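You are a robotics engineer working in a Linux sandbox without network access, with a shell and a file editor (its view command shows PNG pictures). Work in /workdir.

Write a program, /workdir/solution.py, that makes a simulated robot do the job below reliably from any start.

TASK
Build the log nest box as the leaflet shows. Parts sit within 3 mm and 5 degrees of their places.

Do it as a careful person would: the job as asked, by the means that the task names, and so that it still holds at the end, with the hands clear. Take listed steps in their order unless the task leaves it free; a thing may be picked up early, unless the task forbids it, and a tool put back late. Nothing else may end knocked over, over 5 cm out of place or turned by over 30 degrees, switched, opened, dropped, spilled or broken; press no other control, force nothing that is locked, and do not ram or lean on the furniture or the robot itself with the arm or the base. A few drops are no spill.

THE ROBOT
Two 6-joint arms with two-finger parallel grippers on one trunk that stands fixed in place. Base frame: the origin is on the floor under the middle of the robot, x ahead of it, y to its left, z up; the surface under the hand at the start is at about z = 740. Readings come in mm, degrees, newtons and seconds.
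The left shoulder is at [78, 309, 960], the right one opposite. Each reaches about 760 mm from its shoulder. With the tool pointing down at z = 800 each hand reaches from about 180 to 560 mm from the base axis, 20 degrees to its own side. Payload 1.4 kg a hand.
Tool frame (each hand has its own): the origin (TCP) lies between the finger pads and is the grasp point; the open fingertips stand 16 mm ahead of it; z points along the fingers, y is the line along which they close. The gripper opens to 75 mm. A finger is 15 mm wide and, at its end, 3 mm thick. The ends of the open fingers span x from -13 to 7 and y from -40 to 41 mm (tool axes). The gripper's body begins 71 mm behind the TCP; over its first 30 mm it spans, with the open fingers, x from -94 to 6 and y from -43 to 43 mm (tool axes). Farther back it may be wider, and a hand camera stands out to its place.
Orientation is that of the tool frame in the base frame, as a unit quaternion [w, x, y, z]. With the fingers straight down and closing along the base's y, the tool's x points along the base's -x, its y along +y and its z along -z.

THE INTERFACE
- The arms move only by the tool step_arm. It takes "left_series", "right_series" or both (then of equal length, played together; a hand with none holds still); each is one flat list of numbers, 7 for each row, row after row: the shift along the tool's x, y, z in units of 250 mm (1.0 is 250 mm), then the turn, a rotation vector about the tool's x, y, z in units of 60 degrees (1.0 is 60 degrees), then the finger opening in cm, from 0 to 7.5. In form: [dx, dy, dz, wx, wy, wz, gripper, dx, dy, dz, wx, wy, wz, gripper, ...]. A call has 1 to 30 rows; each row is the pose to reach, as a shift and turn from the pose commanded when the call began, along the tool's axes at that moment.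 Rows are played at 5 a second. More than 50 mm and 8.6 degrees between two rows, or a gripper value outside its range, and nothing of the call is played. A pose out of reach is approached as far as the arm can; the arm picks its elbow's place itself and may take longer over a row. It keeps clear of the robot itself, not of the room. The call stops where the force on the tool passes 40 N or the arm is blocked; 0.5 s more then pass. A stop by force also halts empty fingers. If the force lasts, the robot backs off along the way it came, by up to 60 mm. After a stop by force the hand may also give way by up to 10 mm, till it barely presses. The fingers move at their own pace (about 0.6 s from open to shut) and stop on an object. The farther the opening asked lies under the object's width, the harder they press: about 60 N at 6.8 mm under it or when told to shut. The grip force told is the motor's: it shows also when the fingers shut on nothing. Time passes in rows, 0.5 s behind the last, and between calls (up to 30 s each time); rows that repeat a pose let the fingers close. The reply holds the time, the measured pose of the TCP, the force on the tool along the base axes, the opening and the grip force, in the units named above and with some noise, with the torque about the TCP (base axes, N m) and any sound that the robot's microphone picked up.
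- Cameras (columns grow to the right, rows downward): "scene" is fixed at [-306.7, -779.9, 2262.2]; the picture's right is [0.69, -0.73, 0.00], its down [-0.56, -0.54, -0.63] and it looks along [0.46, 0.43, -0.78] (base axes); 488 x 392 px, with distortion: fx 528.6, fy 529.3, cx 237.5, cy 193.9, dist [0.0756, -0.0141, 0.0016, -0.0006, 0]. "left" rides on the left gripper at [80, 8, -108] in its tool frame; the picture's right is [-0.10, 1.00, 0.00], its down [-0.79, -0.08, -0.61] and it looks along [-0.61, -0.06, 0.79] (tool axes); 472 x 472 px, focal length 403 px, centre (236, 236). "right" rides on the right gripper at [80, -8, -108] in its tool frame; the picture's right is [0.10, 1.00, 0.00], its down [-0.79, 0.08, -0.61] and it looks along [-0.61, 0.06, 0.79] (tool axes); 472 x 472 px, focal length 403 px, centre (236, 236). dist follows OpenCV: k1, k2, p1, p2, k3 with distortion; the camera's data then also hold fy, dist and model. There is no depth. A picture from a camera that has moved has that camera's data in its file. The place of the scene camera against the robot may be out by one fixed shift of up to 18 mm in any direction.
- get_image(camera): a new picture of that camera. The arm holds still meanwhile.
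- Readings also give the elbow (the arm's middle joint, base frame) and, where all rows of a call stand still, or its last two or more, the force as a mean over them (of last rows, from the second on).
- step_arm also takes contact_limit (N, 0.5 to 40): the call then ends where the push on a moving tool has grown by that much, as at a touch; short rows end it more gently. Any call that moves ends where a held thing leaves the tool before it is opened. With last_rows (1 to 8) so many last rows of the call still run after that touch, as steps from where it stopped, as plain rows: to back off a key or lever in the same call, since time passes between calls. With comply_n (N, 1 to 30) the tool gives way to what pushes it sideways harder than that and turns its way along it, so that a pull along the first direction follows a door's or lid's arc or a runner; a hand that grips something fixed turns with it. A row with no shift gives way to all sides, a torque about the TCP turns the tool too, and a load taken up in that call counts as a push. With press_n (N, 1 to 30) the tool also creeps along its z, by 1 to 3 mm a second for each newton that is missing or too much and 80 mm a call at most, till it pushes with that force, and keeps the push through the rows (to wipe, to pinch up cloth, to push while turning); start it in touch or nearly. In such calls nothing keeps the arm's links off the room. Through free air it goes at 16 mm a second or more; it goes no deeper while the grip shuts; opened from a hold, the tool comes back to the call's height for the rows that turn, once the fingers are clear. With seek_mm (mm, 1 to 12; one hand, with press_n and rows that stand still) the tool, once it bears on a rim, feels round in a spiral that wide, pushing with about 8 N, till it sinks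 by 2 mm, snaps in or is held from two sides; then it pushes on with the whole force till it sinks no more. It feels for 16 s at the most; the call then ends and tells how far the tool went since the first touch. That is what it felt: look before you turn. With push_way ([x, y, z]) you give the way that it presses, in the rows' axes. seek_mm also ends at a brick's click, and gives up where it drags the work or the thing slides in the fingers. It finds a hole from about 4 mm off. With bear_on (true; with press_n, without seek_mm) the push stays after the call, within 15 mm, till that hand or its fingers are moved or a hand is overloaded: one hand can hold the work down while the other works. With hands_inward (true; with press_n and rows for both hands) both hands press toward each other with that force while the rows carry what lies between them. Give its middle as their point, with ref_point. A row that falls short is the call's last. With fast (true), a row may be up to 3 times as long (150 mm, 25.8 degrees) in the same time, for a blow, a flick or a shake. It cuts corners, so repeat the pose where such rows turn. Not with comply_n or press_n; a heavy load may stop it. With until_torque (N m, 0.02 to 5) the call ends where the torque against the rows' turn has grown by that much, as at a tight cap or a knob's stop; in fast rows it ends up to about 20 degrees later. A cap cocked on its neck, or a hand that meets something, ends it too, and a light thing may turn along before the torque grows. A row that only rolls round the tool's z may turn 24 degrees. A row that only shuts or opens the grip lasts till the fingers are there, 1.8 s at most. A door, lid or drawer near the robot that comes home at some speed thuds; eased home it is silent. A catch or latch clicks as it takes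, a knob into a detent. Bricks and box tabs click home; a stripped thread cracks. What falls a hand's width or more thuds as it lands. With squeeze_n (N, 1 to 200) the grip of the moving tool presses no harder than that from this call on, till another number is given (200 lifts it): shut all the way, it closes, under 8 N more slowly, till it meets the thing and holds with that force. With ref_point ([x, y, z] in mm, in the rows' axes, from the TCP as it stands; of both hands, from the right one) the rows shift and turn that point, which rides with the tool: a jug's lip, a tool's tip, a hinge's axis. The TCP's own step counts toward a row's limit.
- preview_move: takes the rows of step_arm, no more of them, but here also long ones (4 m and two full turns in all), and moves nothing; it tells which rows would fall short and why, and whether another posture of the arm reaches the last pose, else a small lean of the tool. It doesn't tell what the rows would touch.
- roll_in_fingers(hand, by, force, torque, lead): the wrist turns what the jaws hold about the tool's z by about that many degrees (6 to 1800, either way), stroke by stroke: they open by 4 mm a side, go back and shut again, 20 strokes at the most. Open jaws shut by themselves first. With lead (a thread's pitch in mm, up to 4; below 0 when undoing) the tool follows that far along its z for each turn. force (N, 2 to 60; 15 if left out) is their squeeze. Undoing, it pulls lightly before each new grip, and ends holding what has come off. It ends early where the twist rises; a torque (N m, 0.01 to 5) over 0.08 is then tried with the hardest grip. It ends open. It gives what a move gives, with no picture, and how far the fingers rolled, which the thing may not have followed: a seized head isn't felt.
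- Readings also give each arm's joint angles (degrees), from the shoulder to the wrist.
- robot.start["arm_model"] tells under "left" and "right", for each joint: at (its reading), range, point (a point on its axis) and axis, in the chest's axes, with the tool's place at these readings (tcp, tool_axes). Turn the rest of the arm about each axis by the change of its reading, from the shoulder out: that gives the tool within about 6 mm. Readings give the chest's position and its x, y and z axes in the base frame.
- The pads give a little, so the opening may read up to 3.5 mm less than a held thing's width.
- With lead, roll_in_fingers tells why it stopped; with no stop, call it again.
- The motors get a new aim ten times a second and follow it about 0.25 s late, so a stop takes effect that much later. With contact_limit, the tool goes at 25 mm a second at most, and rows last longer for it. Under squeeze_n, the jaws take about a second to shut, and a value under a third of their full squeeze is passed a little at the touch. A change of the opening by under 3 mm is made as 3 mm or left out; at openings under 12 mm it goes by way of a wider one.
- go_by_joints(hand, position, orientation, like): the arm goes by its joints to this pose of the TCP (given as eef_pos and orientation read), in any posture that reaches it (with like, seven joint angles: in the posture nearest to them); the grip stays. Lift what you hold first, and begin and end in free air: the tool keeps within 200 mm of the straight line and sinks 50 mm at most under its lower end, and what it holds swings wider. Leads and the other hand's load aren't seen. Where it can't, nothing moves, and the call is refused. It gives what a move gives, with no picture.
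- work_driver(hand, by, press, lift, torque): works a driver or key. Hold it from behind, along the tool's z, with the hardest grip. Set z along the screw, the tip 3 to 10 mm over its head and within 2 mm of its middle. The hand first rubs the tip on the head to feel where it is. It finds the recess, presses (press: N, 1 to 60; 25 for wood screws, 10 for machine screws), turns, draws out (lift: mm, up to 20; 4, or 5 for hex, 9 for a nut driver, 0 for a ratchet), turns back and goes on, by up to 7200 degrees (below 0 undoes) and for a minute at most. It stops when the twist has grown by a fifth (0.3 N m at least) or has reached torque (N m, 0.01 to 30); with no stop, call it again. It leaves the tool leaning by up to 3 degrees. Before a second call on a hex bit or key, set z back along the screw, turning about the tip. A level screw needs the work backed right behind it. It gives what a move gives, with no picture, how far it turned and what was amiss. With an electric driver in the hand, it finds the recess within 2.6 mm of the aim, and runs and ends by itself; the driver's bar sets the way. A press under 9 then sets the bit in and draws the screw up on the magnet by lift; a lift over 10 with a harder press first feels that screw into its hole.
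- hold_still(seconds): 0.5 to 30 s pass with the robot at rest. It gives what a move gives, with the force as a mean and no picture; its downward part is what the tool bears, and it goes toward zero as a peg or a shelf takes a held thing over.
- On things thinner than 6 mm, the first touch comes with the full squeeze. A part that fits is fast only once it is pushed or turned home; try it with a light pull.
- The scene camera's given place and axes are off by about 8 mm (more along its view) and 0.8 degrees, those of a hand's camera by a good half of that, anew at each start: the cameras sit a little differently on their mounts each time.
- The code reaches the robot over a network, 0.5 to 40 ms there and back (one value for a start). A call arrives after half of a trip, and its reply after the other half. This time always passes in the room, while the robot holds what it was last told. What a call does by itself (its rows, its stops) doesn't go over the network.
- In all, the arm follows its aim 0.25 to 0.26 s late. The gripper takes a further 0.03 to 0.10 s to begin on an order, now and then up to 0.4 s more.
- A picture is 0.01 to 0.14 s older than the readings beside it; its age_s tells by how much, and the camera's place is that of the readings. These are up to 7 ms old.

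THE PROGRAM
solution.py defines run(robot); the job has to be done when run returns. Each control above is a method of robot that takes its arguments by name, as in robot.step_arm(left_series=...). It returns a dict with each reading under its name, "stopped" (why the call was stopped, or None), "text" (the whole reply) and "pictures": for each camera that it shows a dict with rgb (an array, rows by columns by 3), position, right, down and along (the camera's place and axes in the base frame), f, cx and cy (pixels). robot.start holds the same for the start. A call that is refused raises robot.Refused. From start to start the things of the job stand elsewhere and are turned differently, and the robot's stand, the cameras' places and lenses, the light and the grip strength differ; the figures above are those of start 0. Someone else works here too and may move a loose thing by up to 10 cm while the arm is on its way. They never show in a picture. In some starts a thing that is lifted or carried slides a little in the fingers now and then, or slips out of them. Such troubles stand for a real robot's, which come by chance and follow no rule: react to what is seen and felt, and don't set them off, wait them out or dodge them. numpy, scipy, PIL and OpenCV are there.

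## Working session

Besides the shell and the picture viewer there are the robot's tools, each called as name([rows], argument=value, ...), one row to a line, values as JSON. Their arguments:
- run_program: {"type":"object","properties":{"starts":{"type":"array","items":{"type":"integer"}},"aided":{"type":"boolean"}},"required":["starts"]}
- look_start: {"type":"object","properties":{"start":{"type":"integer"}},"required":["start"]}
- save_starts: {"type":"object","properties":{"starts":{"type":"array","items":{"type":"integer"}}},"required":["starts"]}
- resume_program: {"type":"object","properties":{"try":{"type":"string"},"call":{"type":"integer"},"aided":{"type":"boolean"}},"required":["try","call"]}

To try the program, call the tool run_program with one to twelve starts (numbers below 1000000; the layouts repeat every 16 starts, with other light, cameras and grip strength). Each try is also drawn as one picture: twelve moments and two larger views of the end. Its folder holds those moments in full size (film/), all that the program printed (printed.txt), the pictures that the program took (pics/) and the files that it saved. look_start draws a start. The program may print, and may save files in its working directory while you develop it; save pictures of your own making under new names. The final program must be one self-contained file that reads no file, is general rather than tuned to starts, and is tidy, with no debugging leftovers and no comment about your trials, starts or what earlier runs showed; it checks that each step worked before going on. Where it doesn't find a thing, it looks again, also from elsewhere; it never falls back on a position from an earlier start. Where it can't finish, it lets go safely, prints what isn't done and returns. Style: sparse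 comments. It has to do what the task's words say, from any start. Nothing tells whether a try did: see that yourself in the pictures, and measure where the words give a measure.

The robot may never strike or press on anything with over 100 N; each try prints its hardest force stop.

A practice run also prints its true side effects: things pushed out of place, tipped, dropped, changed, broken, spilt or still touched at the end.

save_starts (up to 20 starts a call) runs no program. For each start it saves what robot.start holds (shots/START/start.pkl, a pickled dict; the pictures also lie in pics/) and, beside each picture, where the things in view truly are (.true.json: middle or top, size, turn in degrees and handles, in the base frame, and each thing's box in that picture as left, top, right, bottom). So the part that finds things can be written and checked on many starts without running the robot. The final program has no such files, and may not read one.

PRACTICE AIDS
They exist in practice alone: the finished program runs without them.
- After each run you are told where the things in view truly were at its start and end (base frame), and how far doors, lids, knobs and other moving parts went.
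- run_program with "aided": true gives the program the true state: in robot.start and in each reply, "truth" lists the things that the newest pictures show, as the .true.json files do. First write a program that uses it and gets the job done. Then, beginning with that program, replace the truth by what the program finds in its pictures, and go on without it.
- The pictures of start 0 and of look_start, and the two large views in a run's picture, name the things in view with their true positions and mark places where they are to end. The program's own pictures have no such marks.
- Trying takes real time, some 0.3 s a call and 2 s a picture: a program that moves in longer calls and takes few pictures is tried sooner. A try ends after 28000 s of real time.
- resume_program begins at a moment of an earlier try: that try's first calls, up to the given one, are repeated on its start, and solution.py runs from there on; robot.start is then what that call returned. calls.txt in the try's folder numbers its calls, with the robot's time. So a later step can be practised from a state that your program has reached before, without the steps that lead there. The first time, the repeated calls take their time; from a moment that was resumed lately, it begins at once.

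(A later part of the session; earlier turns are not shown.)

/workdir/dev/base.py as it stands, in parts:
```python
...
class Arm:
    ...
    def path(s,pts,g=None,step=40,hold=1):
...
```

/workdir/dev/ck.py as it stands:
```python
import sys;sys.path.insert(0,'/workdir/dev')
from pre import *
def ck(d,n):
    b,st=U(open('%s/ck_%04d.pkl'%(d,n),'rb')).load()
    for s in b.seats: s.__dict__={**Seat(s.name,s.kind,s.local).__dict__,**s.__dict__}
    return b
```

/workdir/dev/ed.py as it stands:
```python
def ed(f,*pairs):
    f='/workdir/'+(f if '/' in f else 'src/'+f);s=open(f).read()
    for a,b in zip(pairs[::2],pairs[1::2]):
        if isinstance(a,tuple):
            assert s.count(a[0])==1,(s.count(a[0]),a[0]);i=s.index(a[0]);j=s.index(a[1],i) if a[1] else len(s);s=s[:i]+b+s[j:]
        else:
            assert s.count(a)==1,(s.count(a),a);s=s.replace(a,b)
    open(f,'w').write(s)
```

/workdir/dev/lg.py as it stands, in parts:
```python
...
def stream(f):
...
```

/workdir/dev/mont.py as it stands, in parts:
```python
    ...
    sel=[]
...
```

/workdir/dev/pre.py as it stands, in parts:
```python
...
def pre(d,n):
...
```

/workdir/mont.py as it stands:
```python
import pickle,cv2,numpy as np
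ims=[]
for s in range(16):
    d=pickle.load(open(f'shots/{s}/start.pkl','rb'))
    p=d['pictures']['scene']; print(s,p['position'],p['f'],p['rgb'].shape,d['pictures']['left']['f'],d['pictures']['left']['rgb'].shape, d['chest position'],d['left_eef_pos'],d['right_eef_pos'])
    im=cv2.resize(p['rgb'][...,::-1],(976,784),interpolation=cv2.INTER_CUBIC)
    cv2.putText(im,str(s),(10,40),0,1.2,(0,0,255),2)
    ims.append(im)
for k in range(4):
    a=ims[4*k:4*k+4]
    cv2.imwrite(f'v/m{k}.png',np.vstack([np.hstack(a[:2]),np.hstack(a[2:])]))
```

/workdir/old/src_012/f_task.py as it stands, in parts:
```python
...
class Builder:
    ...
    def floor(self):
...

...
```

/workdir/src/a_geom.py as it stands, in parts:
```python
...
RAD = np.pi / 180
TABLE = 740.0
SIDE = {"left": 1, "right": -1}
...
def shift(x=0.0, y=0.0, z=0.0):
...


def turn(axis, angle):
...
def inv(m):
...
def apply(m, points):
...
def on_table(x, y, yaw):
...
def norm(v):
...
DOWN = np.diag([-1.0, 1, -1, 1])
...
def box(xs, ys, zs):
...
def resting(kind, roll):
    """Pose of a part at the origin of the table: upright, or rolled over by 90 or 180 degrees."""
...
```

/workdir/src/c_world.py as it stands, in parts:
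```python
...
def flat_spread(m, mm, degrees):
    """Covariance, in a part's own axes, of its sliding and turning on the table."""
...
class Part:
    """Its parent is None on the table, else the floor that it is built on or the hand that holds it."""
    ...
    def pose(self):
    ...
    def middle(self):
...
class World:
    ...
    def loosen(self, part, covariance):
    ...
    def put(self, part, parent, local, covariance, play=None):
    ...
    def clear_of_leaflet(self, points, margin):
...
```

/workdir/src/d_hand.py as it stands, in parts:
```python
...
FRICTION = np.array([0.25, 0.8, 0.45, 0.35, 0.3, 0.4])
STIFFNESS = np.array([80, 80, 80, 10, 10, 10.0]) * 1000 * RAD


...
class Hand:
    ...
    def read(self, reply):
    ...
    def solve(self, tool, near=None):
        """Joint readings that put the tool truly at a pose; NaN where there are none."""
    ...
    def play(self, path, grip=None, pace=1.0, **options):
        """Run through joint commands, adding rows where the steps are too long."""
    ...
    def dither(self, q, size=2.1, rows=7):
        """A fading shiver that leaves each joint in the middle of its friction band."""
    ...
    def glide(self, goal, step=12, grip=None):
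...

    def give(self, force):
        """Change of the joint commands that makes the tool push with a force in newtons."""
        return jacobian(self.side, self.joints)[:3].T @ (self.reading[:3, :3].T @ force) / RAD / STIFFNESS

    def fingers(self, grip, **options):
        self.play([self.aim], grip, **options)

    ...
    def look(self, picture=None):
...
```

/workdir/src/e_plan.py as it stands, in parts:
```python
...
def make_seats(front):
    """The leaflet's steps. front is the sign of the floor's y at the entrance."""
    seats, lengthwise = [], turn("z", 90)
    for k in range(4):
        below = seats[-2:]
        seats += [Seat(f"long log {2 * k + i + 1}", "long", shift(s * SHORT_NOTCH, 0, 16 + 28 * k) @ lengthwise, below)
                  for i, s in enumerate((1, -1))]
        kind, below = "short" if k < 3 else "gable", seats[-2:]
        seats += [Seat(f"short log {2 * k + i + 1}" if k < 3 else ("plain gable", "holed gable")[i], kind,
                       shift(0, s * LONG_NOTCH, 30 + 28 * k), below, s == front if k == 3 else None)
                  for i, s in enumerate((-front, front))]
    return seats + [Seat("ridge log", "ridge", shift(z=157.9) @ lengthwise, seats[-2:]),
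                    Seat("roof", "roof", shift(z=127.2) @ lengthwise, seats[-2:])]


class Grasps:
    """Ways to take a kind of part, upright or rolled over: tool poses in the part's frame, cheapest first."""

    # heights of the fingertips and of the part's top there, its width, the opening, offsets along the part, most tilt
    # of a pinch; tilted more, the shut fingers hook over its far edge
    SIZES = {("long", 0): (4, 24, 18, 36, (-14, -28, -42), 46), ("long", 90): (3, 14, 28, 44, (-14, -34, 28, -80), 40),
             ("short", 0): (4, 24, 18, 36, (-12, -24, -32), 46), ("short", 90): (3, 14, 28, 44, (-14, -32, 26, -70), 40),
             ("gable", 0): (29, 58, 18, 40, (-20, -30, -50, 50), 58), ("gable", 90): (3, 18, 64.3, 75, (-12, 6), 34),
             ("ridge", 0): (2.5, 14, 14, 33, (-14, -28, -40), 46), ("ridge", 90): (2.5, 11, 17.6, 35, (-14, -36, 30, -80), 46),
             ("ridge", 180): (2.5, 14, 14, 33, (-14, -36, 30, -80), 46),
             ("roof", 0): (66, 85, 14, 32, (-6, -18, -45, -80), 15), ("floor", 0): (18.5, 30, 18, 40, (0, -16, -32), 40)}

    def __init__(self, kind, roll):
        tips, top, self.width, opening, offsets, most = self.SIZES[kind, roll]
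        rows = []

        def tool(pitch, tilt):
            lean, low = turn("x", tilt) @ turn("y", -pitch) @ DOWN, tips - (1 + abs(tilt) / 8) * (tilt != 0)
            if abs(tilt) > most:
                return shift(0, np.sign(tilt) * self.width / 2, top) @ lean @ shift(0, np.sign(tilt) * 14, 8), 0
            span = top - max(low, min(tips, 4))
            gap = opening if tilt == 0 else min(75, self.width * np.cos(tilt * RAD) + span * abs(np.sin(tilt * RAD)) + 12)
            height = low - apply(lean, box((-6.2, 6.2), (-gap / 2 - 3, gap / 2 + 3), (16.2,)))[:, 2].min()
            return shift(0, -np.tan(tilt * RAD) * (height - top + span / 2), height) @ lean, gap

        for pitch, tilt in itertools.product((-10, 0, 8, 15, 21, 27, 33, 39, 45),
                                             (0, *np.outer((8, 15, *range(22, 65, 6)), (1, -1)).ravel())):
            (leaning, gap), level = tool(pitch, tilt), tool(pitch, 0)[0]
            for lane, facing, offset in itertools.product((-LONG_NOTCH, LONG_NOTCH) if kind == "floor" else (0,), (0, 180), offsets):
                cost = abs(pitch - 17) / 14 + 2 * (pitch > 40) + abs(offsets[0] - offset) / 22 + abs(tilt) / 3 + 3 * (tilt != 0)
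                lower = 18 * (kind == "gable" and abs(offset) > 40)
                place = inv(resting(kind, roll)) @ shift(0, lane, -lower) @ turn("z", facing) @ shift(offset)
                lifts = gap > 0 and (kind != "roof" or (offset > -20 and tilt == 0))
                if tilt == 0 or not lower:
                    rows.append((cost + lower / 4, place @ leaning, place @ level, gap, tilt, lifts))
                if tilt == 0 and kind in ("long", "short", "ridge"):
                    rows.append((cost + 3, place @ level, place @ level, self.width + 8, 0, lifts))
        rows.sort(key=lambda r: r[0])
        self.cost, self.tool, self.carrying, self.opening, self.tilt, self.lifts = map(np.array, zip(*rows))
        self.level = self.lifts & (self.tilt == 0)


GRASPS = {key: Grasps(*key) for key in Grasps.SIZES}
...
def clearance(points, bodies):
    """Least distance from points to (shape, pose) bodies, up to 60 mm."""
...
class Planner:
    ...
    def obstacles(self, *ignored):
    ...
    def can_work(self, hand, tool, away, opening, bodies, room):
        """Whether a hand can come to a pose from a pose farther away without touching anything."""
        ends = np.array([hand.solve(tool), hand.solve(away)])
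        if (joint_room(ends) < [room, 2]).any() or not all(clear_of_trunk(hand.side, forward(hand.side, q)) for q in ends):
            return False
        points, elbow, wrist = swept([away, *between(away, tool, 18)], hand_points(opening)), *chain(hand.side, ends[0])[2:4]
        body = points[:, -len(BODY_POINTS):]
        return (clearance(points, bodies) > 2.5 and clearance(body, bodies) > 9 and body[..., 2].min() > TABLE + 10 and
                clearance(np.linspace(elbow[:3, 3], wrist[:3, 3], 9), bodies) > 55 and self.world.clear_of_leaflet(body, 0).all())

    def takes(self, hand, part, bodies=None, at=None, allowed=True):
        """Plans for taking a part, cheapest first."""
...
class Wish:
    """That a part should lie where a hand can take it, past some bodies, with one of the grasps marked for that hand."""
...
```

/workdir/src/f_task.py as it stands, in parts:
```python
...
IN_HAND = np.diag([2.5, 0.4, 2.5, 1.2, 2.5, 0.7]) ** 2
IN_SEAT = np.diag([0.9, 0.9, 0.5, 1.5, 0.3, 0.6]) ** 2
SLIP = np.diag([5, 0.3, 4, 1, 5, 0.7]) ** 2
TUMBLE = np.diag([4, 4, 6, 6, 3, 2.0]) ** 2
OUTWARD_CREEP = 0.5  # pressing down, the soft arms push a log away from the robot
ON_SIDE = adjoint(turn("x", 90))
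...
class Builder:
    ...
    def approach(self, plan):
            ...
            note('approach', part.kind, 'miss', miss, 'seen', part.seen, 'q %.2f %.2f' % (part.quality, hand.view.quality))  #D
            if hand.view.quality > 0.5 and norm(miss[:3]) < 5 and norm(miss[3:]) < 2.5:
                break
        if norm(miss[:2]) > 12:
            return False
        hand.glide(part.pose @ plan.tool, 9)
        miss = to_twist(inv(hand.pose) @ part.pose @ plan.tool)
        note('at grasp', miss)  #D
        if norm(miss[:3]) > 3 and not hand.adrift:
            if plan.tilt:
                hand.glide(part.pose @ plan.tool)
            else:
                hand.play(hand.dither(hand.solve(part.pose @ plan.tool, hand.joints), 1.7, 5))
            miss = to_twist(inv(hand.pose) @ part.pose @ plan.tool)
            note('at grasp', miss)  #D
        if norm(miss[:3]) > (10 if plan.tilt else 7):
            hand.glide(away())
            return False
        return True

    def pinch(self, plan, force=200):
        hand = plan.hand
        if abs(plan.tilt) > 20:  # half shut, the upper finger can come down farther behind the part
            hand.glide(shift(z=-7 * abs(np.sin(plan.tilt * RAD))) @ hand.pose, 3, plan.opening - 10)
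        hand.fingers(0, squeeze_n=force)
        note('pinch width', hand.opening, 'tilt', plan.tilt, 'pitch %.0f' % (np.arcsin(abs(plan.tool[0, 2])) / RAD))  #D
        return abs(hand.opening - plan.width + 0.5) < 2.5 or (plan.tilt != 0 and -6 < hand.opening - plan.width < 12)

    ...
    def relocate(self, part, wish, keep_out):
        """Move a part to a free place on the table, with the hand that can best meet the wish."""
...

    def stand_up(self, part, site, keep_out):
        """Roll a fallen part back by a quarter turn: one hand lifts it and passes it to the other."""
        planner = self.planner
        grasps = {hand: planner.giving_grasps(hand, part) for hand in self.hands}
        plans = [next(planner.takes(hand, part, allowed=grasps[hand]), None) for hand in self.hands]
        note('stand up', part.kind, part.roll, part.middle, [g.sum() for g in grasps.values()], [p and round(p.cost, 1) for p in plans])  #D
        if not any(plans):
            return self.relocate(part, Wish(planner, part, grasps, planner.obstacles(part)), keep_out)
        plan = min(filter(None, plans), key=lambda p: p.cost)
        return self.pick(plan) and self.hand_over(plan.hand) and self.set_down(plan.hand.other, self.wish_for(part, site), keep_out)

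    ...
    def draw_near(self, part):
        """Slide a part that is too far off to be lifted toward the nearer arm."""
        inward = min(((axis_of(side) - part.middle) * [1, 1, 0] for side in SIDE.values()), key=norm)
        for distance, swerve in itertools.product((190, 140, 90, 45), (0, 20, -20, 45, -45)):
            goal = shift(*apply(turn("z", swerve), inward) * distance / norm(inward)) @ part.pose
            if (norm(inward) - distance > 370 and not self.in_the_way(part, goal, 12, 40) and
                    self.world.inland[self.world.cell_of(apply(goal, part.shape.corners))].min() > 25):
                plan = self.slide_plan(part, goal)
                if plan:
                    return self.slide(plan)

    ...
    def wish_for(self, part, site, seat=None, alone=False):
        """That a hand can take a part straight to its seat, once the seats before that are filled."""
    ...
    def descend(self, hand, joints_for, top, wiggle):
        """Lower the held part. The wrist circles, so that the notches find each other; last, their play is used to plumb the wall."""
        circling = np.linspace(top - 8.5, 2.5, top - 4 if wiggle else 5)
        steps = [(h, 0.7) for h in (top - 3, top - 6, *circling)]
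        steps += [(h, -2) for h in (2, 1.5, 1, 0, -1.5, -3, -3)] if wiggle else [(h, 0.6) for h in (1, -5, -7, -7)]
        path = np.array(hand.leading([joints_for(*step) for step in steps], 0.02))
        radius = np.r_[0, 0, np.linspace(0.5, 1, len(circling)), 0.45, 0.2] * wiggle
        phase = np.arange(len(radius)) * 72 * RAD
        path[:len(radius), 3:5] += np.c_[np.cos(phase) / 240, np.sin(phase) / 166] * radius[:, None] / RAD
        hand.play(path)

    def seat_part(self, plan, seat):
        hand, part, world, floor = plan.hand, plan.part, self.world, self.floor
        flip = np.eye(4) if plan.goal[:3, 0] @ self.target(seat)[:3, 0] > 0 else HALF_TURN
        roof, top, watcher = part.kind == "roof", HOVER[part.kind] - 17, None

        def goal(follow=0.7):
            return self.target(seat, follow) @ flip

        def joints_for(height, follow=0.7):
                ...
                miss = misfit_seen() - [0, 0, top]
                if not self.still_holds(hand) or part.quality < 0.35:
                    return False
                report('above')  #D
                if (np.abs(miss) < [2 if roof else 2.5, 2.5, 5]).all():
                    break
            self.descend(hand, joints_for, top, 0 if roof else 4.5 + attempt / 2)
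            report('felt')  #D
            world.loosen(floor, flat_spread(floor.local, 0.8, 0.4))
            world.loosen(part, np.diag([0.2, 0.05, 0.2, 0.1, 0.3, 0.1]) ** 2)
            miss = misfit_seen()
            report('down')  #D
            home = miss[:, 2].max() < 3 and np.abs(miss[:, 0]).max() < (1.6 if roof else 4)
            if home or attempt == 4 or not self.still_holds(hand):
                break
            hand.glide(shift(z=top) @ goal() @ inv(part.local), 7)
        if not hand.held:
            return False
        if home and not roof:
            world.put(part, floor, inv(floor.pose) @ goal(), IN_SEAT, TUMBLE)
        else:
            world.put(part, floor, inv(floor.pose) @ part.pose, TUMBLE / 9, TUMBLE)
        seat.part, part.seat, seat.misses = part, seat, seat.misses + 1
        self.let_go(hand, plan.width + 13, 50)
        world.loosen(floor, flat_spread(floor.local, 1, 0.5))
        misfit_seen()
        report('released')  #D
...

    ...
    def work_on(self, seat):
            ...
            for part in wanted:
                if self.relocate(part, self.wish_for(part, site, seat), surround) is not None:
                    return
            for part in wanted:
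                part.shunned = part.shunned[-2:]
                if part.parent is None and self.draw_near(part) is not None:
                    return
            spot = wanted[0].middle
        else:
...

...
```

```bash
cd /workdir && cat > dev/tj.py <<'EOF'
# true things near a point over some calls: python3 dev/tj.py run lo hi x y [r]
import sys;sys.path.insert(0,'/workdir/dev')
from vw import *
d=sys.argv[1];lo,hi,x,y=map(int,sys.argv[2:6]);r=int(sys.argv[6]) if len(sys.argv)>6 else 100
for i,(name,kw,o) in enumerate(stream(d+'/log.pkl')):
    if i+1>hi: break
    if i+1>=lo:
        h=[k for k in SIDE if k+'_series' in kw or k in (kw.get('camera'),kw.get('hand'))][0]
        print(i+1,name[:4],h[0],np.round(o[h+'_eef_pos']),'w',o[h+'_gripper_width'],'F',np.round(o[h+'_ft_force']),*['%s%s y%d t%d'%(t['name'][:5],[int(c) for c in t['centre']],t['yaw'],t['tilt']) for t in o.get('truth',[]) if np.hypot(t['centre'][0]-x,t['centre'][1]-y)<r])
EOF
python3 dev/tj.py runs/016_start23 88 97 720 100; python3 dev/tj.py runs/016_start23 129 137 690 100 60; python3 dev/tj.py runs/016_start23 376 382 690 100 60; python3 dev/pre.py runs/016_start23 90 97 130 137 cols=2 sc=1.5 | cut -c1-200
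```

```text
88 step r [ 261. -379.  995.] w 39.7 F [ 2.  0. -1.] long [684, 103, 754] y-89 t0
89 step l [688. 144. 828.] w 48.1 F [ 5. -2. -1.] long [684, 103, 754] y-89 t0
129 step r [630.  -4. 794.] w 39.7 F [-4. -1.  1.] long [655, 106, 749] y-88 t90
90 t 0.2 q 0.99 tool [-0.7 -0.7 -0.4  0.3  0.1  0. ]
97 t 0.9 q 0.98 tool [-0.7  1.2 -0.8 -0.3 -0.1  0.1] +gable[769.  90.] -long[697. 103.] -gable[744. 100.]
130 t 0.5 q 0.92 tool [-0.7 -0.8 -1.2  0.2  0.1 -0.1]
137 t 0.4 q 0.91 tool [ 1.6  1.2 -0.7 -0.3  0.2  0.1]Traceback (most recent call last):
  File "/workdir/dev/tj.py", line 9, in <module>
    print(i+1,name[:4],h[0],np.round(o[h+'_eef_pos']),'w',o[h+'_gripper_width'],'F',np.round(o[h+'_ft_force']),*['%s%s y%d t%d'%(t['name'][:5],[int(c) for c in t['centre']],t['yaw'],t['tilt']) for t in o.get('truth',[]) if np.hypot(t['centre'][0]-x,t['centre'][1]-y)<r])
                                     ~^^^^^^^^^^^^^^
KeyError: 'left_eef_pos'
Traceback (most recent call last):
  File "/workdir/dev/tj.py", line 9, in <module>
    print(i+1,name[:4],h[0],np.round(o[h+'_eef_pos']),'w',o[h+'_gripper_width'],'F',np.round(o[h+'_ft_force']),*['%s%s y%d t%d'%(t['name'][:5],[int(c) for c in t['centre']],t['yaw'],t['tilt']) for t in o.get('truth',[]) if np.hypot(t['centre'][0]-x,t['centre'][1]-y)<r])
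                                     ~^^^^^^^^^^^^^^
KeyError: 'right_eef_pos'
Traceback (most recent call last):
  File "/workdir/dev/tj.py", line 9, in <module>
    print(i+1,name[:4],h[0],np.round(o[h+'_eef_pos']),'w',o[h+'_gripper_width'],'F',np.round(o[h+'_ft_force']),*['%s%s y%d t%d'%(t['name'][:5],[int(c) for c in t['centre']],t['yaw'],t['tilt']) for t in o.get('truth',[]) if np.hypot(t['centre'][0]-x,t['centre'][1]-y)<r])
                                     ~^^^^^^^^^^^^^^
KeyError: 'left_eef_pos'
```

View /workdir/v/a.png

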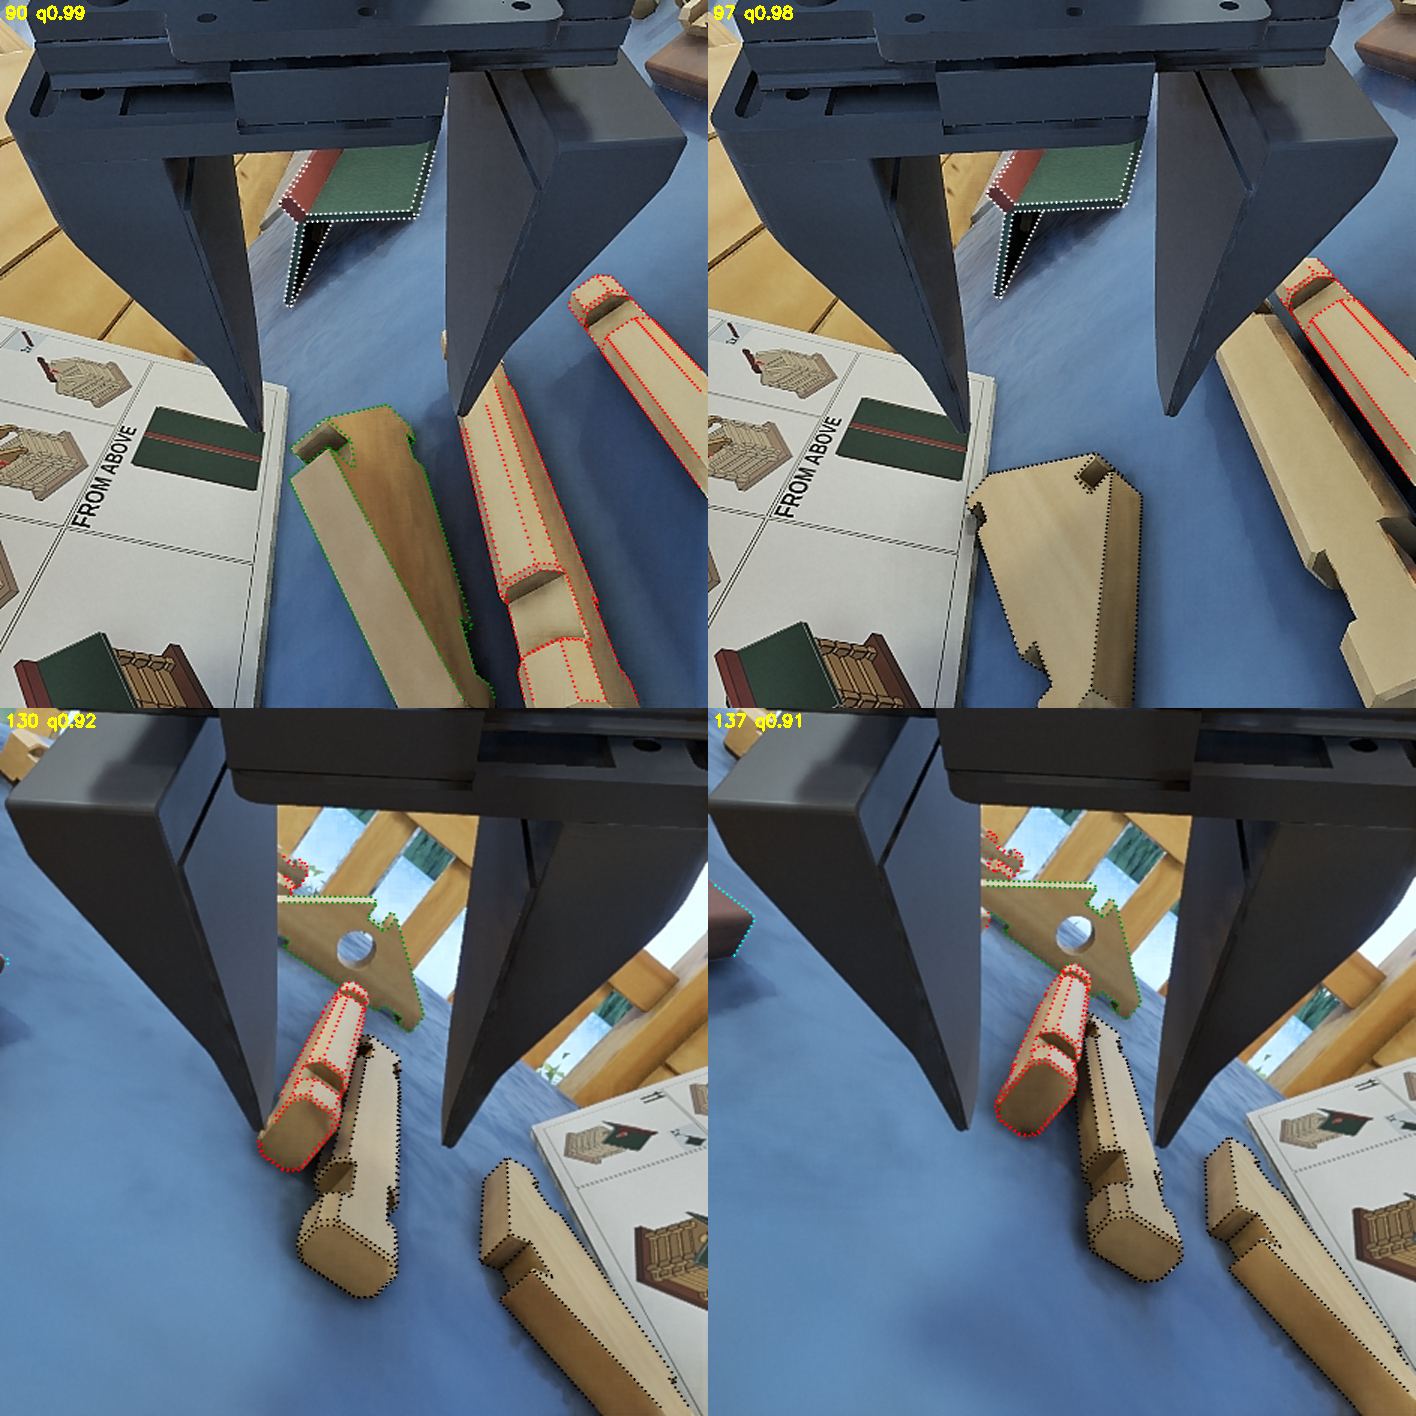

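```bash
cd /workdir && sed -i "s/        print(i+1,name\[:4\],h\[0\],np.round(o\[h+'_eef_pos'\]),'w',o\[h+'_gripper_width'\],'F',np.round(o\[h+'_ft_force'\])/        print(i+1,name[:4],h[0],np.round(o.get(h+'_eef_pos',0)),'w',o.get(h+'_gripper_width'),'F',np.round(o.get(h+'_ft_force',0))/" dev/tj.py && python3 dev/tj.py runs/016_start23 88 97 720 100; cat > dev/tip.py <<'EOF'
# fingertip corners in a part's resting frame after the look at a call: run call x y ncalls
import sys;sys.path.insert(0,'/workdir/dev')
from ck import *
import lib;lib.note=lambda *a:None
from vw import stream
def tips(d,n,x,y,k):
    h,pic=pre(d,n);h.look(pic);p=min(h.world.parts,key=lambda p:norm(p.middle[:2]-[x,y]));F=p.pose@inv(p.rest)
    for i,(name,kw,o) in enumerate(stream(d+'/log.pkl')):
        if i+1>n+k: break
        if i+1>n and h.name+'_eef_pos' in o:
            l=[l.split() for l in open(d+'/moves.txt') if l.startswith('%d %s'%(i+1,h.name))][-1];h.aim=np.array(l[2:8],float);h.read(o);m=inv(F)@h.pose;g=h.opening
            print(i+1,p.kind,p.roll,'g',g,'tips',*[apply(m,np.array([0,s*g/2,16.])).round(1) for s in(-1,1)],'dir',m[:3,2].round(2))
if __name__=='__main__': tips(sys.argv[1],*map(int,sys.argv[2:]))
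EOF
python3 dev/tip.py runs/016_start23 90 743 100 5; python3 dev/tip.py runs/016_start23 130 669 104 5; grep -n "pinch width 0" -B4 runs/016_start23/notes.txt | grep -e approach -e pinch | cut -c1-90
```

```text
88 step r [ 261. -379.  995.] w 39.7 F [ 2.  0. -1.] long [684, 103, 754] y-89 t0
89 step l [688. 144. 828.] w 48.1 F [ 5. -2. -1.] long [684, 103, 754] y-89 t0
90 get_ l 0 w None F 0 long [684, 103, 754] y-89 t0
91 step l [726. 121. 791.] w 48.1 F [-6.  2.  2.] long [684, 103, 754] y-89 t0
92 step l [724. 124. 787.] w 48.1 F [ 6. -1. -2.] long [684, 103, 754] y-89 t0
93 step l [727. 123. 789.] w 38.0 F [ 3. -0.  0.] long [684, 103, 754] y-89 t0
94 step l [729. 123. 791.] w 0.0 F [-1.  0. -0.] long [684, 103, 754] y-89 t0
95 step l [727. 124. 787.] w 48.7 F [-0.  1.  1.] long [684, 103, 754] y-89 t0
96 step l [689. 144. 821.] w 48.7 F [ 4. -1. -2.] long [655, 106, 749] y-88 t90
97 get_ l 0 w None F 0 long [655, 106, 749] y-88 t90
91 gable 0 g 48.1 tips [11.6 20.  30.8] [ 11.5 -16.9  61.7] dir [-0.5 -0.6 -0.7]
92 gable 0 g 48.1 tips [14.  22.2 25.6] [ 13.9 -14.7  56.5] dir [-0.5 -0.6 -0.7]
93 gable 0 g 38.0 tips [12.5 15.3 32.2] [ 12.6 -13.5  57. ] dir [-0.5 -0.6 -0.7]
94 gable 0 g 0.0 tips [12.1 -1.4 46.9] [12.1 -1.4 46.9] dir [-0.5 -0.6 -0.7]
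95 gable 0 g 48.7 tips [13.5 19.2 26.4] [ 13.7 -17.7  58.3] dir [-0.5 -0.6 -0.7]
131 long 90 g 39.7 tips [-72.3 -15.7  29.1] [-72.1  17.1   6.8] dir [ 0.6 -0.5 -0.7]
132 long 90 g 39.7 tips [-72.7 -15.2  26.4] [-72.4  17.4   3.8] dir [ 0.6 -0.5 -0.7]
133 long 90 g 31.6 tips [-73.7 -15.1  25.8] [-73.3  10.7   7.6] dir [ 0.6 -0.5 -0.7]
134 long 90 g 0.0 tips [-71.1  -4.9  19.8] [-71.1  -4.9  19.8] dir [ 0.6 -0.5 -0.7]
135 long 90 g 41.5 tips [-73.3 -21.9  28. ] [-72.8  11.5   3.4] dir [ 0.6 -0.5 -0.7]
40-90 approach gable miss [ 0.3 -0.2  2.  -0.1 -0.1  0.2] seen 157 q 0.97 0.99
43:94 pinch width 0.0 tilt 40 pitch 27
73-130 approach long miss [ 0.2  0.8  0.1 -0.1 -0.3  0.1] seen 203 q 0.91 0.92
76:134 pinch width 0.0 tilt -34 pitch 33
260-376 approach long miss [-0.6 -0.4  1.9  0.1  0.1  0.3] seen 286 q 0.92 0.99
262:379 pinch width 0.0 tilt 28 pitch 15
268-384 approach long miss [  1.  -11.6   0.3   0.7  -0.1  -0. ] seen 264 q 0.94 0.97
269-386 approach long miss [-1.3  3.9 -0.5 -0.2 -0.2  0.2] seen 258 q 0.94 0.97
272:390 pinch width 0.0 tilt 34 pitch 27
278-395 approach long miss [ 2.2 -1.6  2.7  0.2  0.2 -0.3] seen 293 q 0.89 0.94
281:399 pinch width 0.0 tilt 34 pitch 21
294-415 approach long miss [ 1.1 -0.8 -0.5  0.4 -0.3  0.2] seen 320 q 0.77 0.66
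297:419 pinch width 0.0 tilt 40 pitch 15
```

```bash
cd /workdir && grep -n "\.give(" src/*.py; cat > /tmp/mv2.py <<'EOF'
import sys,numpy as np
np.set_printoptions(precision=2,suppress=True,linewidth=200,sign=' ',floatmode='fixed')
d=sys.argv[1]
for a in sys.argv[2:]:
    lo,hi=map(int,a.split('-'));last=None
    for l in open(d+'/moves.txt'):
        w=l.split()
        if lo<=int(w[0])<=hi:
            v=np.array(w[2:],float);aim,q,sag=v[:6],v[6:12],v[12:18]
            print(w[0],w[1][0],'dq',q-last if last is not None else q,'lag',aim+sag-q,'sag',sag[1:4]);last=q
EOF
python3 /tmp/mv2.py runs/016_start23 89-95 129-134 375-379 385-390
```

```text
89 l dq [ 14.34  59.23  63.49  13.52  77.16 -74.88] lag [ 0.04  0.26 -0.29  0.22 -0.03 -0.19] sag [ 0.12  0.16 -0.00]
91 l dq [  1.20  19.27 -29.98  10.63   0.60   0.53] lag [ 0.13  0.42  1.24 -1.23  0.34  0.31] sag [ 0.06  0.23 -0.06]
92 l dq [-0.16 -1.16  3.42 -2.29  0.20  0.02] lag [-0.10 -0.01 -1.41  0.56  0.23  0.15] sag [ 0.06  0.23 -0.06]
93 l dq [ 0.13  0.09 -0.15 -0.73  0.24 -0.06] lag [-0.08  1.17  0.48 -0.21 -0.31  0.05] sag [ 0.06  0.23 -0.06]
94 l dq [-0.02 -0.18  0.40 -1.04  0.05 -0.05] lag [-0.05  1.35  0.09  0.83 -0.36  0.10] sag [ 0.06  0.23 -0.06]
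95 l dq [-0.01  0.23  0.02  0.51  0.08  0.15] lag [-0.04  1.12  0.06  0.32 -0.44 -0.05] sag [ 0.06  0.23 -0.06]
129 r dq [ 26.75  63.97  59.57  15.83  73.49 -69.24] lag [-0.01 -0.38  0.69 -0.52 -0.10  0.08] sag [ 0.13 -0.46  0.22]
131 r dq [  1.44  16.72 -26.09   8.46   0.72   1.20] lag [ 0.32  0.83  0.15  0.08  0.30  0.44] sag [ 0.28 -0.92  0.52]
132 r dq [-0.01 -0.82  2.52 -2.26  0.01 -0.04] lag [ 0.30 -0.25 -0.94  1.38  0.36  0.18] sag [ 0.28 -0.92  0.52]
133 r dq [-0.26  0.19 -0.11 -0.70 -0.09  0.03] lag [ 0.13  1.11 -0.11 -0.04  0.02 -0.04] sag [ 0.28 -0.92  0.52]
134 r dq [ 0.04 -0.40  1.02 -1.94 -0.06 -0.13] lag [ 0.09  1.51 -1.13  1.90  0.08  0.09] sag [ 0.28 -0.92  0.52]
375 l dq [ 16.77  63.53  52.56  35.67  81.00 -78.25] lag [ 0.12  0.12 -0.23  0.33 -0.09 -0.00] sag [ 0.25 -0.02  0.26]
377 l dq [  0.78  14.76 -19.70   5.00   0.22   0.30] lag [ 0.23  1.97 -2.13  0.90  0.49  0.30] sag [ 0.22  0.04  0.15]
378 l dq [-0.16  0.29 -0.00 -0.79 -0.09 -0.02] lag [ 0.14  0.75  0.56 -0.05  0.04  0.02] sag [ 0.22  0.04  0.15]
379 l dq [ 0.12 -0.72  1.01 -1.88  0.38 -0.21] lag [ 0.01  1.47 -0.45  1.83 -0.34  0.23] sag [ 0.22  0.04  0.15]
385 l dq [ 13.06  59.70  66.71  17.34  70.16 -79.55] lag [ 0.04  0.28 -1.04  0.61 -0.09 -0.18] sag [ 0.52 -0.86  0.47]
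387 l dq [  1.59  13.12 -18.57   4.47   0.57   0.96] lag [ 0.31  1.24 -0.59  0.27  0.68  0.66] sag [ 0.45 -0.04  0.08]
388 l dq [-0.06  0.34 -0.79  0.33 -0.08  0.07] lag [ 0.14  1.26 -0.63  0.46  0.70  0.33] sag [ 0.45 -0.04  0.08]
389 l dq [ 0.07 -0.24  0.64 -0.86  0.00 -0.03] lag [-0.09  1.43 -0.53  0.03 -0.05  0.02] sag [ 0.45 -0.04  0.08]
390 l dq [-0.16  0.10 -0.28 -0.12 -0.00 -0.02] lag [ 0.07  1.33 -0.25  0.15 -0.05  0.05] sag [ 0.45 -0.04  0.08]
```

```bash
cd /workdir && cat > /tmp/e2.py <<'EOF'
import sys;sys.path.insert(0,'/workdir/dev')
from ed import ed
ed('e_plan.py',
('''    SIZES = {''','''        for pitch, tilt in itertools.product('''),
'''    SIZES = {("long", 0): (4, 24, 18, 36, (-14, -28, -42), 46), ("long", 90): (3, 14, 28, 44, (-14, -34, 28, -80), 15),
             ("short", 0): (4, 24, 18, 36, (-12, -24, -32), 46), ("short", 90): (3, 14, 28, 44, (-14, -32, 26, -70), 15),
             ("gable", 0): (29, 58, 18, 40, (-20, -30, -50, 50), 46), ("gable", 90): (3, 18, 64.3, 75, (-12, 6), 0),
             ("ridge", 0): (2.5, 14, 14, 33, (-14, -28, -40), 34), ("ridge", 90): (2.5, 11, 17.6, 35, (-14, -36, 30, -80), 15),
             ("ridge", 180): (2.5, 14, 14, 33, (-14, -36, 30, -80), 34),
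             ("roof", 0): (66, 85, 14, 32, (-6, -18, -45, -80), 15), ("floor", 0): (18.5, 30, 18, 40, (0, -16, -32), 28)}

    def __init__(self, kind, roll):
        tips, top, self.width, opening, offsets, most = self.SIZES[kind, roll]
        rows = []

        def lowest(m, gap):
            return apply(m, box((-6.2, 6.2), (-gap / 2 - 3, gap / 2 + 3), (16.2,)))[:, 2].min()

        def tool(pitch, tilt):
            lean, far, steep = turn("x", tilt) @ turn("y", -pitch) @ DOWN, np.sign(tilt), abs(tilt)
            if tilt == 0:
                return shift(z=tips - lowest(lean, opening)) @ lean, opening
            if steep > most:
                hook = shift(0, far * self.width / 2, top) @ lean @ shift(0, far * 14, 8)
                return shift(z=max(0, tips + 1 - lowest(hook, 0))) @ hook, 0
            low, aside = tips - 1 - steep * (0.55 if kind == "gable" else 0.125), self.width / 2 + 6 - steep / 8
            gap = (aside + self.width / 2) * np.cos(steep * RAD) + (top - max(low, 0) - 3) * np.sin(steep * RAD) + 8
            near_tip = apply(lean, np.array([0, -far * gap / 2, 16]))
            return shift(0, -far * aside - near_tip[1], low - lowest(lean, gap)) @ lean, gap

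''',
'''        return (clearance(points, bodies) > 2.5 and clearance(body, bodies) > 9 and body[..., 2].min() > TABLE + 10 and
                clearance(np.linspace(elbow[:3, 3], wrist[:3, 3], 9), bodies) > 55 and self.world.clear_of_leaflet(body, 0).all())
''','''        return (clearance(points, bodies) > 2.5 + 7 * abs(tool[2, 1]) and clearance(body, bodies) > 9 and
                clearance(np.linspace(elbow[:3, 3], wrist[:3, 3], 9), bodies) > 55 and
                body[..., 2].min() > TABLE + 10 and self.world.clear_of_leaflet(body, 0).all())
''',
'''16 + 28 * k) @ lengthwise''','''16 + 27.8 * k) @ lengthwise''',
'''30 + 28 * k), below''','''29.9 + 27.8 * k), below''')
ed('d_hand.py',('''    def give(self, force):''','''    def fingers('''),'',
'''STIFFNESS = np.array([80, 80, 80, 10, 10, 10.0]) * 1000 * RAD
''','')
ed('f_task.py',
'''        if abs(plan.tilt) > 20:  # half shut, the upper finger can come down farther behind the part
            hand.glide(shift(z=-7 * abs(np.sin(plan.tilt * RAD))) @ hand.pose, 3, plan.opening - 10)
''','''        if abs(plan.tilt) > 10:  # bearing down and shutting by steps, the lower finger stays at the part's foot
            if plan.part.kind not in ("gable", "roof"):
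                hand.glide(shift(z=-0.45 * abs(plan.tilt)) @ hand.pose, 6)
            for opening in np.arange(plan.opening - 5, plan.width, -5):
                hand.fingers(opening)
''',
'''        if norm(miss[:3]) > 3 and not hand.adrift:
            if plan.tilt:
                hand.glide(part.pose @ plan.tool)
            else:
                hand.play(hand.dither(hand.solve(part.pose @ plan.tool, hand.joints), 1.7, 5))
''','''        if norm(miss[:3]) > (6 if plan.tilt else 3) and not hand.adrift:
            if plan.tilt:
                hand.glide(part.pose @ plan.tool)
            else:
                hand.play(hand.dither(hand.solve(part.pose @ plan.tool, hand.joints), 1.7, 5))
''',
'''            return self.relocate(part, Wish(planner, part, grasps, planner.obstacles(part)), keep_out)
''','''            return self.fetch(part, Wish(planner, part, grasps, planner.obstacles(part)), keep_out)
''',
'''    def stand_up(self, part, site, keep_out):''','''    def fetch(self, part, wish, keep_out):
        """Relocate a part, or else draw it nearer. Like these, it gives None if there is no way."""
        done = self.relocate(part, wish, keep_out)
        if done is None and part.parent is None:
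            part.shunned = part.shunned[-2:]
            return self.draw_near(part)
        return done

    def stand_up(self, part, site, keep_out):''',
'''                if self.relocate(part, self.wish_for(part, site, seat), surround) is not None:
                    return
            for part in wanted:
                part.shunned = part.shunned[-2:]
                if part.parent is None and self.draw_near(part) is not None:
                    return
''','''                if self.fetch(part, self.wish_for(part, site, seat), surround) is not None:
                    return
''',
'''            if (norm(inward) - distance > 370 and not''','''            if (norm(inward) - distance > (370 if part.kind == "roof" else 430) and not''',
'''            world.loosen(floor, flat_spread(floor.local, 0.8, 0.4))
''','''            self.shaken(seat)
''',
'''        world.loosen(floor, flat_spread(floor.local, 1, 0.5))
''','''        self.shaken(seat, 0.5)
''',
'''    def seat_part(self, plan, seat):''','''    def shaken(self, seat, share=1.0):
        """Work at a seat moves the layers just under it within their play, and may move the floor."""
        self.world.loosen(self.floor, flat_spread(self.floor.local, 0.5 * share, 0.25 * share))
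        for k, other in enumerate(self.seats):
            if other.part:
                size = share * 0.6 ** max(self.seats.index(seat) // 2 - k // 2, 1)
                self.world.loosen(other.part, flat_spread(other.part.local, 1.1 * size, 0.5 * size))

    def seat_part(self, plan, seat):''',
'''IN_SEAT = np.diag([0.9, 0.9, 0.5, 1.5, 0.3, 0.6]) ** 2''','''IN_SEAT = np.diag([0.9, 0.9, 0.4, 1.2, 0.25, 0.6]) ** 2''',
'''world.put(part, floor, inv(floor.pose) @ goal(), IN_SEAT, TUMBLE)''','''world.put(part, floor, inv(floor.pose) @ goal(1), IN_SEAT, TUMBLE)''',
'''[(h, -2) for h in''','''[(h, -1) for h in''',
'''OUTWARD_CREEP = 0.5 ''','''OUTWARD_CREEP = 0.8 ''')
EOF
python3 /tmp/e2.py && python3 mk.py && cat > /tmp/t1.py <<'EOF'
import sys;sys.path.insert(0,'/workdir/dev')
from ck import *
import lib
for k in [('long',0),('long',90),('gable',0),('gable',90),('floor',0),('roof',0),('ridge',0)]:
    g=GRASPS[k];out=[]
    for t in (0,8,15,22,28,40,46,58):
        i=np.flatnonzero(g.tilt==t)
        if not len(i): continue
        i=i[0];m=resting(*k)@g.tool[i];o=g.opening[i];tp=[apply(m,np.array([0,s*o/2,16.]))[1:].round(0).astype(int).tolist() for s in(-1,1)]
        out.append('t%d g%.0f %s'%(t,o,tp if o else tp[0]))
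    print(k,*out,sep=' ')
# reach: farthest broadside part straight ahead of the left arm
b=ck('runs/016_start23',87) if os.path.exists('runs/016_start23/ck_0087.pkl') else None
w=b.world;w.leaflet[:]=-99;h=b.hands[0]
for k in [('long',0),('long',90),('gable',0),('gable',90),('ridge',0),('ridge',90),('roof',0)]:
    out=[]
    for name in ('lifts','hook'):
        last=None
        for r in range(540,800,10):
            p=Part(k[0],on_table(60+r,300,90)@resting(*k),k[1]);g=p.grasps
            pl=next(b.planner.takes(h,p,[],allowed=g.lifts if name=='lifts' else g.opening==0),None)
            if pl: last=(r,int(pl.tilt))
        out.append((name,last))
    print(k,out)
EOF
python3 /tmp/t1.py
```

```text
('long', 0) t0 g36 [[-18, 6], [18, 6]] t8 g33 [[-14, 4], [19, 9]] t15 g35 [[-13, 4], [20, 13]] t22 g35 [[-12, 3], [21, 16]] t28 g36 [[-12, 2], [20, 19]] t40 g36 [[-10, 1], [18, 24]] t46 g36 [[-9, 1], [16, 26]] t58 g0 [36, 24]
('long', 90) t0 g44 [[-22, 5], [22, 5]] t8 g42 [[-19, 3], [23, 9]] t15 g42 [[-18, 3], [22, 13]] t22 g0 [36, 7] t28 g0 [37, 7] t40 g0 [40, 7] t46 g0 [40, 8] t58 g0 [41, 14]
('gable', 0) t0 g40 [[-20, 31], [20, 31]] t8 g35 [[-14, 26], [21, 31]] t15 g38 [[-13, 22], [24, 32]] t22 g42 [[-12, 19], [27, 35]] t28 g46 [[-12, 16], [29, 37]] t40 g54 [[-10, 9], [31, 44]] t46 g58 [[-9, 6], [31, 48]] t58 g0 [36, 58]
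('gable', 90) t0 g75 [[-38, 5], [38, 5]] t8 g0 [49, 6] t15 g0 [52, 7] t22 g0 [54, 7] t28 g0 [55, 7] t40 g0 [58, 9] t46 g0 [59, 12] t58 g0 [59, 18]
('floor', 0) t0 g40 [[-82, 20], [-42, 20]] t8 g32 [[-76, 19], [-44, 23]] t15 g32 [[-75, 18], [-44, 27]] t22 g32 [[-74, 18], [-44, 30]] t28 g32 [[-74, 17], [-45, 32]] t40 g0 [-27, 23] t46 g0 [-27, 24] t58 g0 [-26, 30]
('roof', 0) t0 g32 [[-16, 68], [16, 68]] t8 g29 [[-12, 66], [17, 70]] t15 g30 [[-11, 66], [18, 74]] t22 g0 [29, 70] t28 g0 [30, 71] t40 g0 [33, 76] t46 g0 [33, 79] t58 g0 [34, 85]
('ridge', 0) t0 g33 [[-16, 4], [16, 4]] t8 g28 [[-12, 3], [16, 7]] t15 g28 [[-11, 2], [16, 9]] t22 g28 [[-10, 2], [16, 12]] t28 g28 [[-10, 1], [15, 14]] t40 g0 [33, 7] t46 g0 [33, 8] t58 g0 [34, 14]
('long', 0) [('lifts', (710, 46)), ('hook', (720, 64))]
('long', 90) [('lifts', (590, 15)), ('hook', (710, 64))]
('gable', 0) [('lifts', (700, 46)), ('hook', (720, 64))]
('gable', 90) [('lifts', None), ('hook', (690, 64))]
('ridge', 0) [('lifts', (670, 34)), ('hook', (710, 58))]
('ridge', 90) [('lifts', (590, 15)), ('hook', (710, 58))]
('roof', 0) [('lifts', None), ('hook', (730, 64))]
```

```bash
cd /workdir && ls && wc -l src/*.py solution.py && ls runs | tail -15
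```

```text
dev
mk.py
mont.py
old
pics
runs
shots
solution.py
src
start0
v
   247 src/a_geom.py
   349 src/b_view.py
   451 src/c_world.py
   176 src/d_hand.py
   315 src/e_plan.py
   757 src/f_task.py
  2359 solution.py
  4654 total
015_start15
015_start3
015_start4
015_start6
015_start8
016_start16
016_start17
016_start18
016_start19
016_start20
016_start21
016_start23
016_start24
016_start25
016_start31
```

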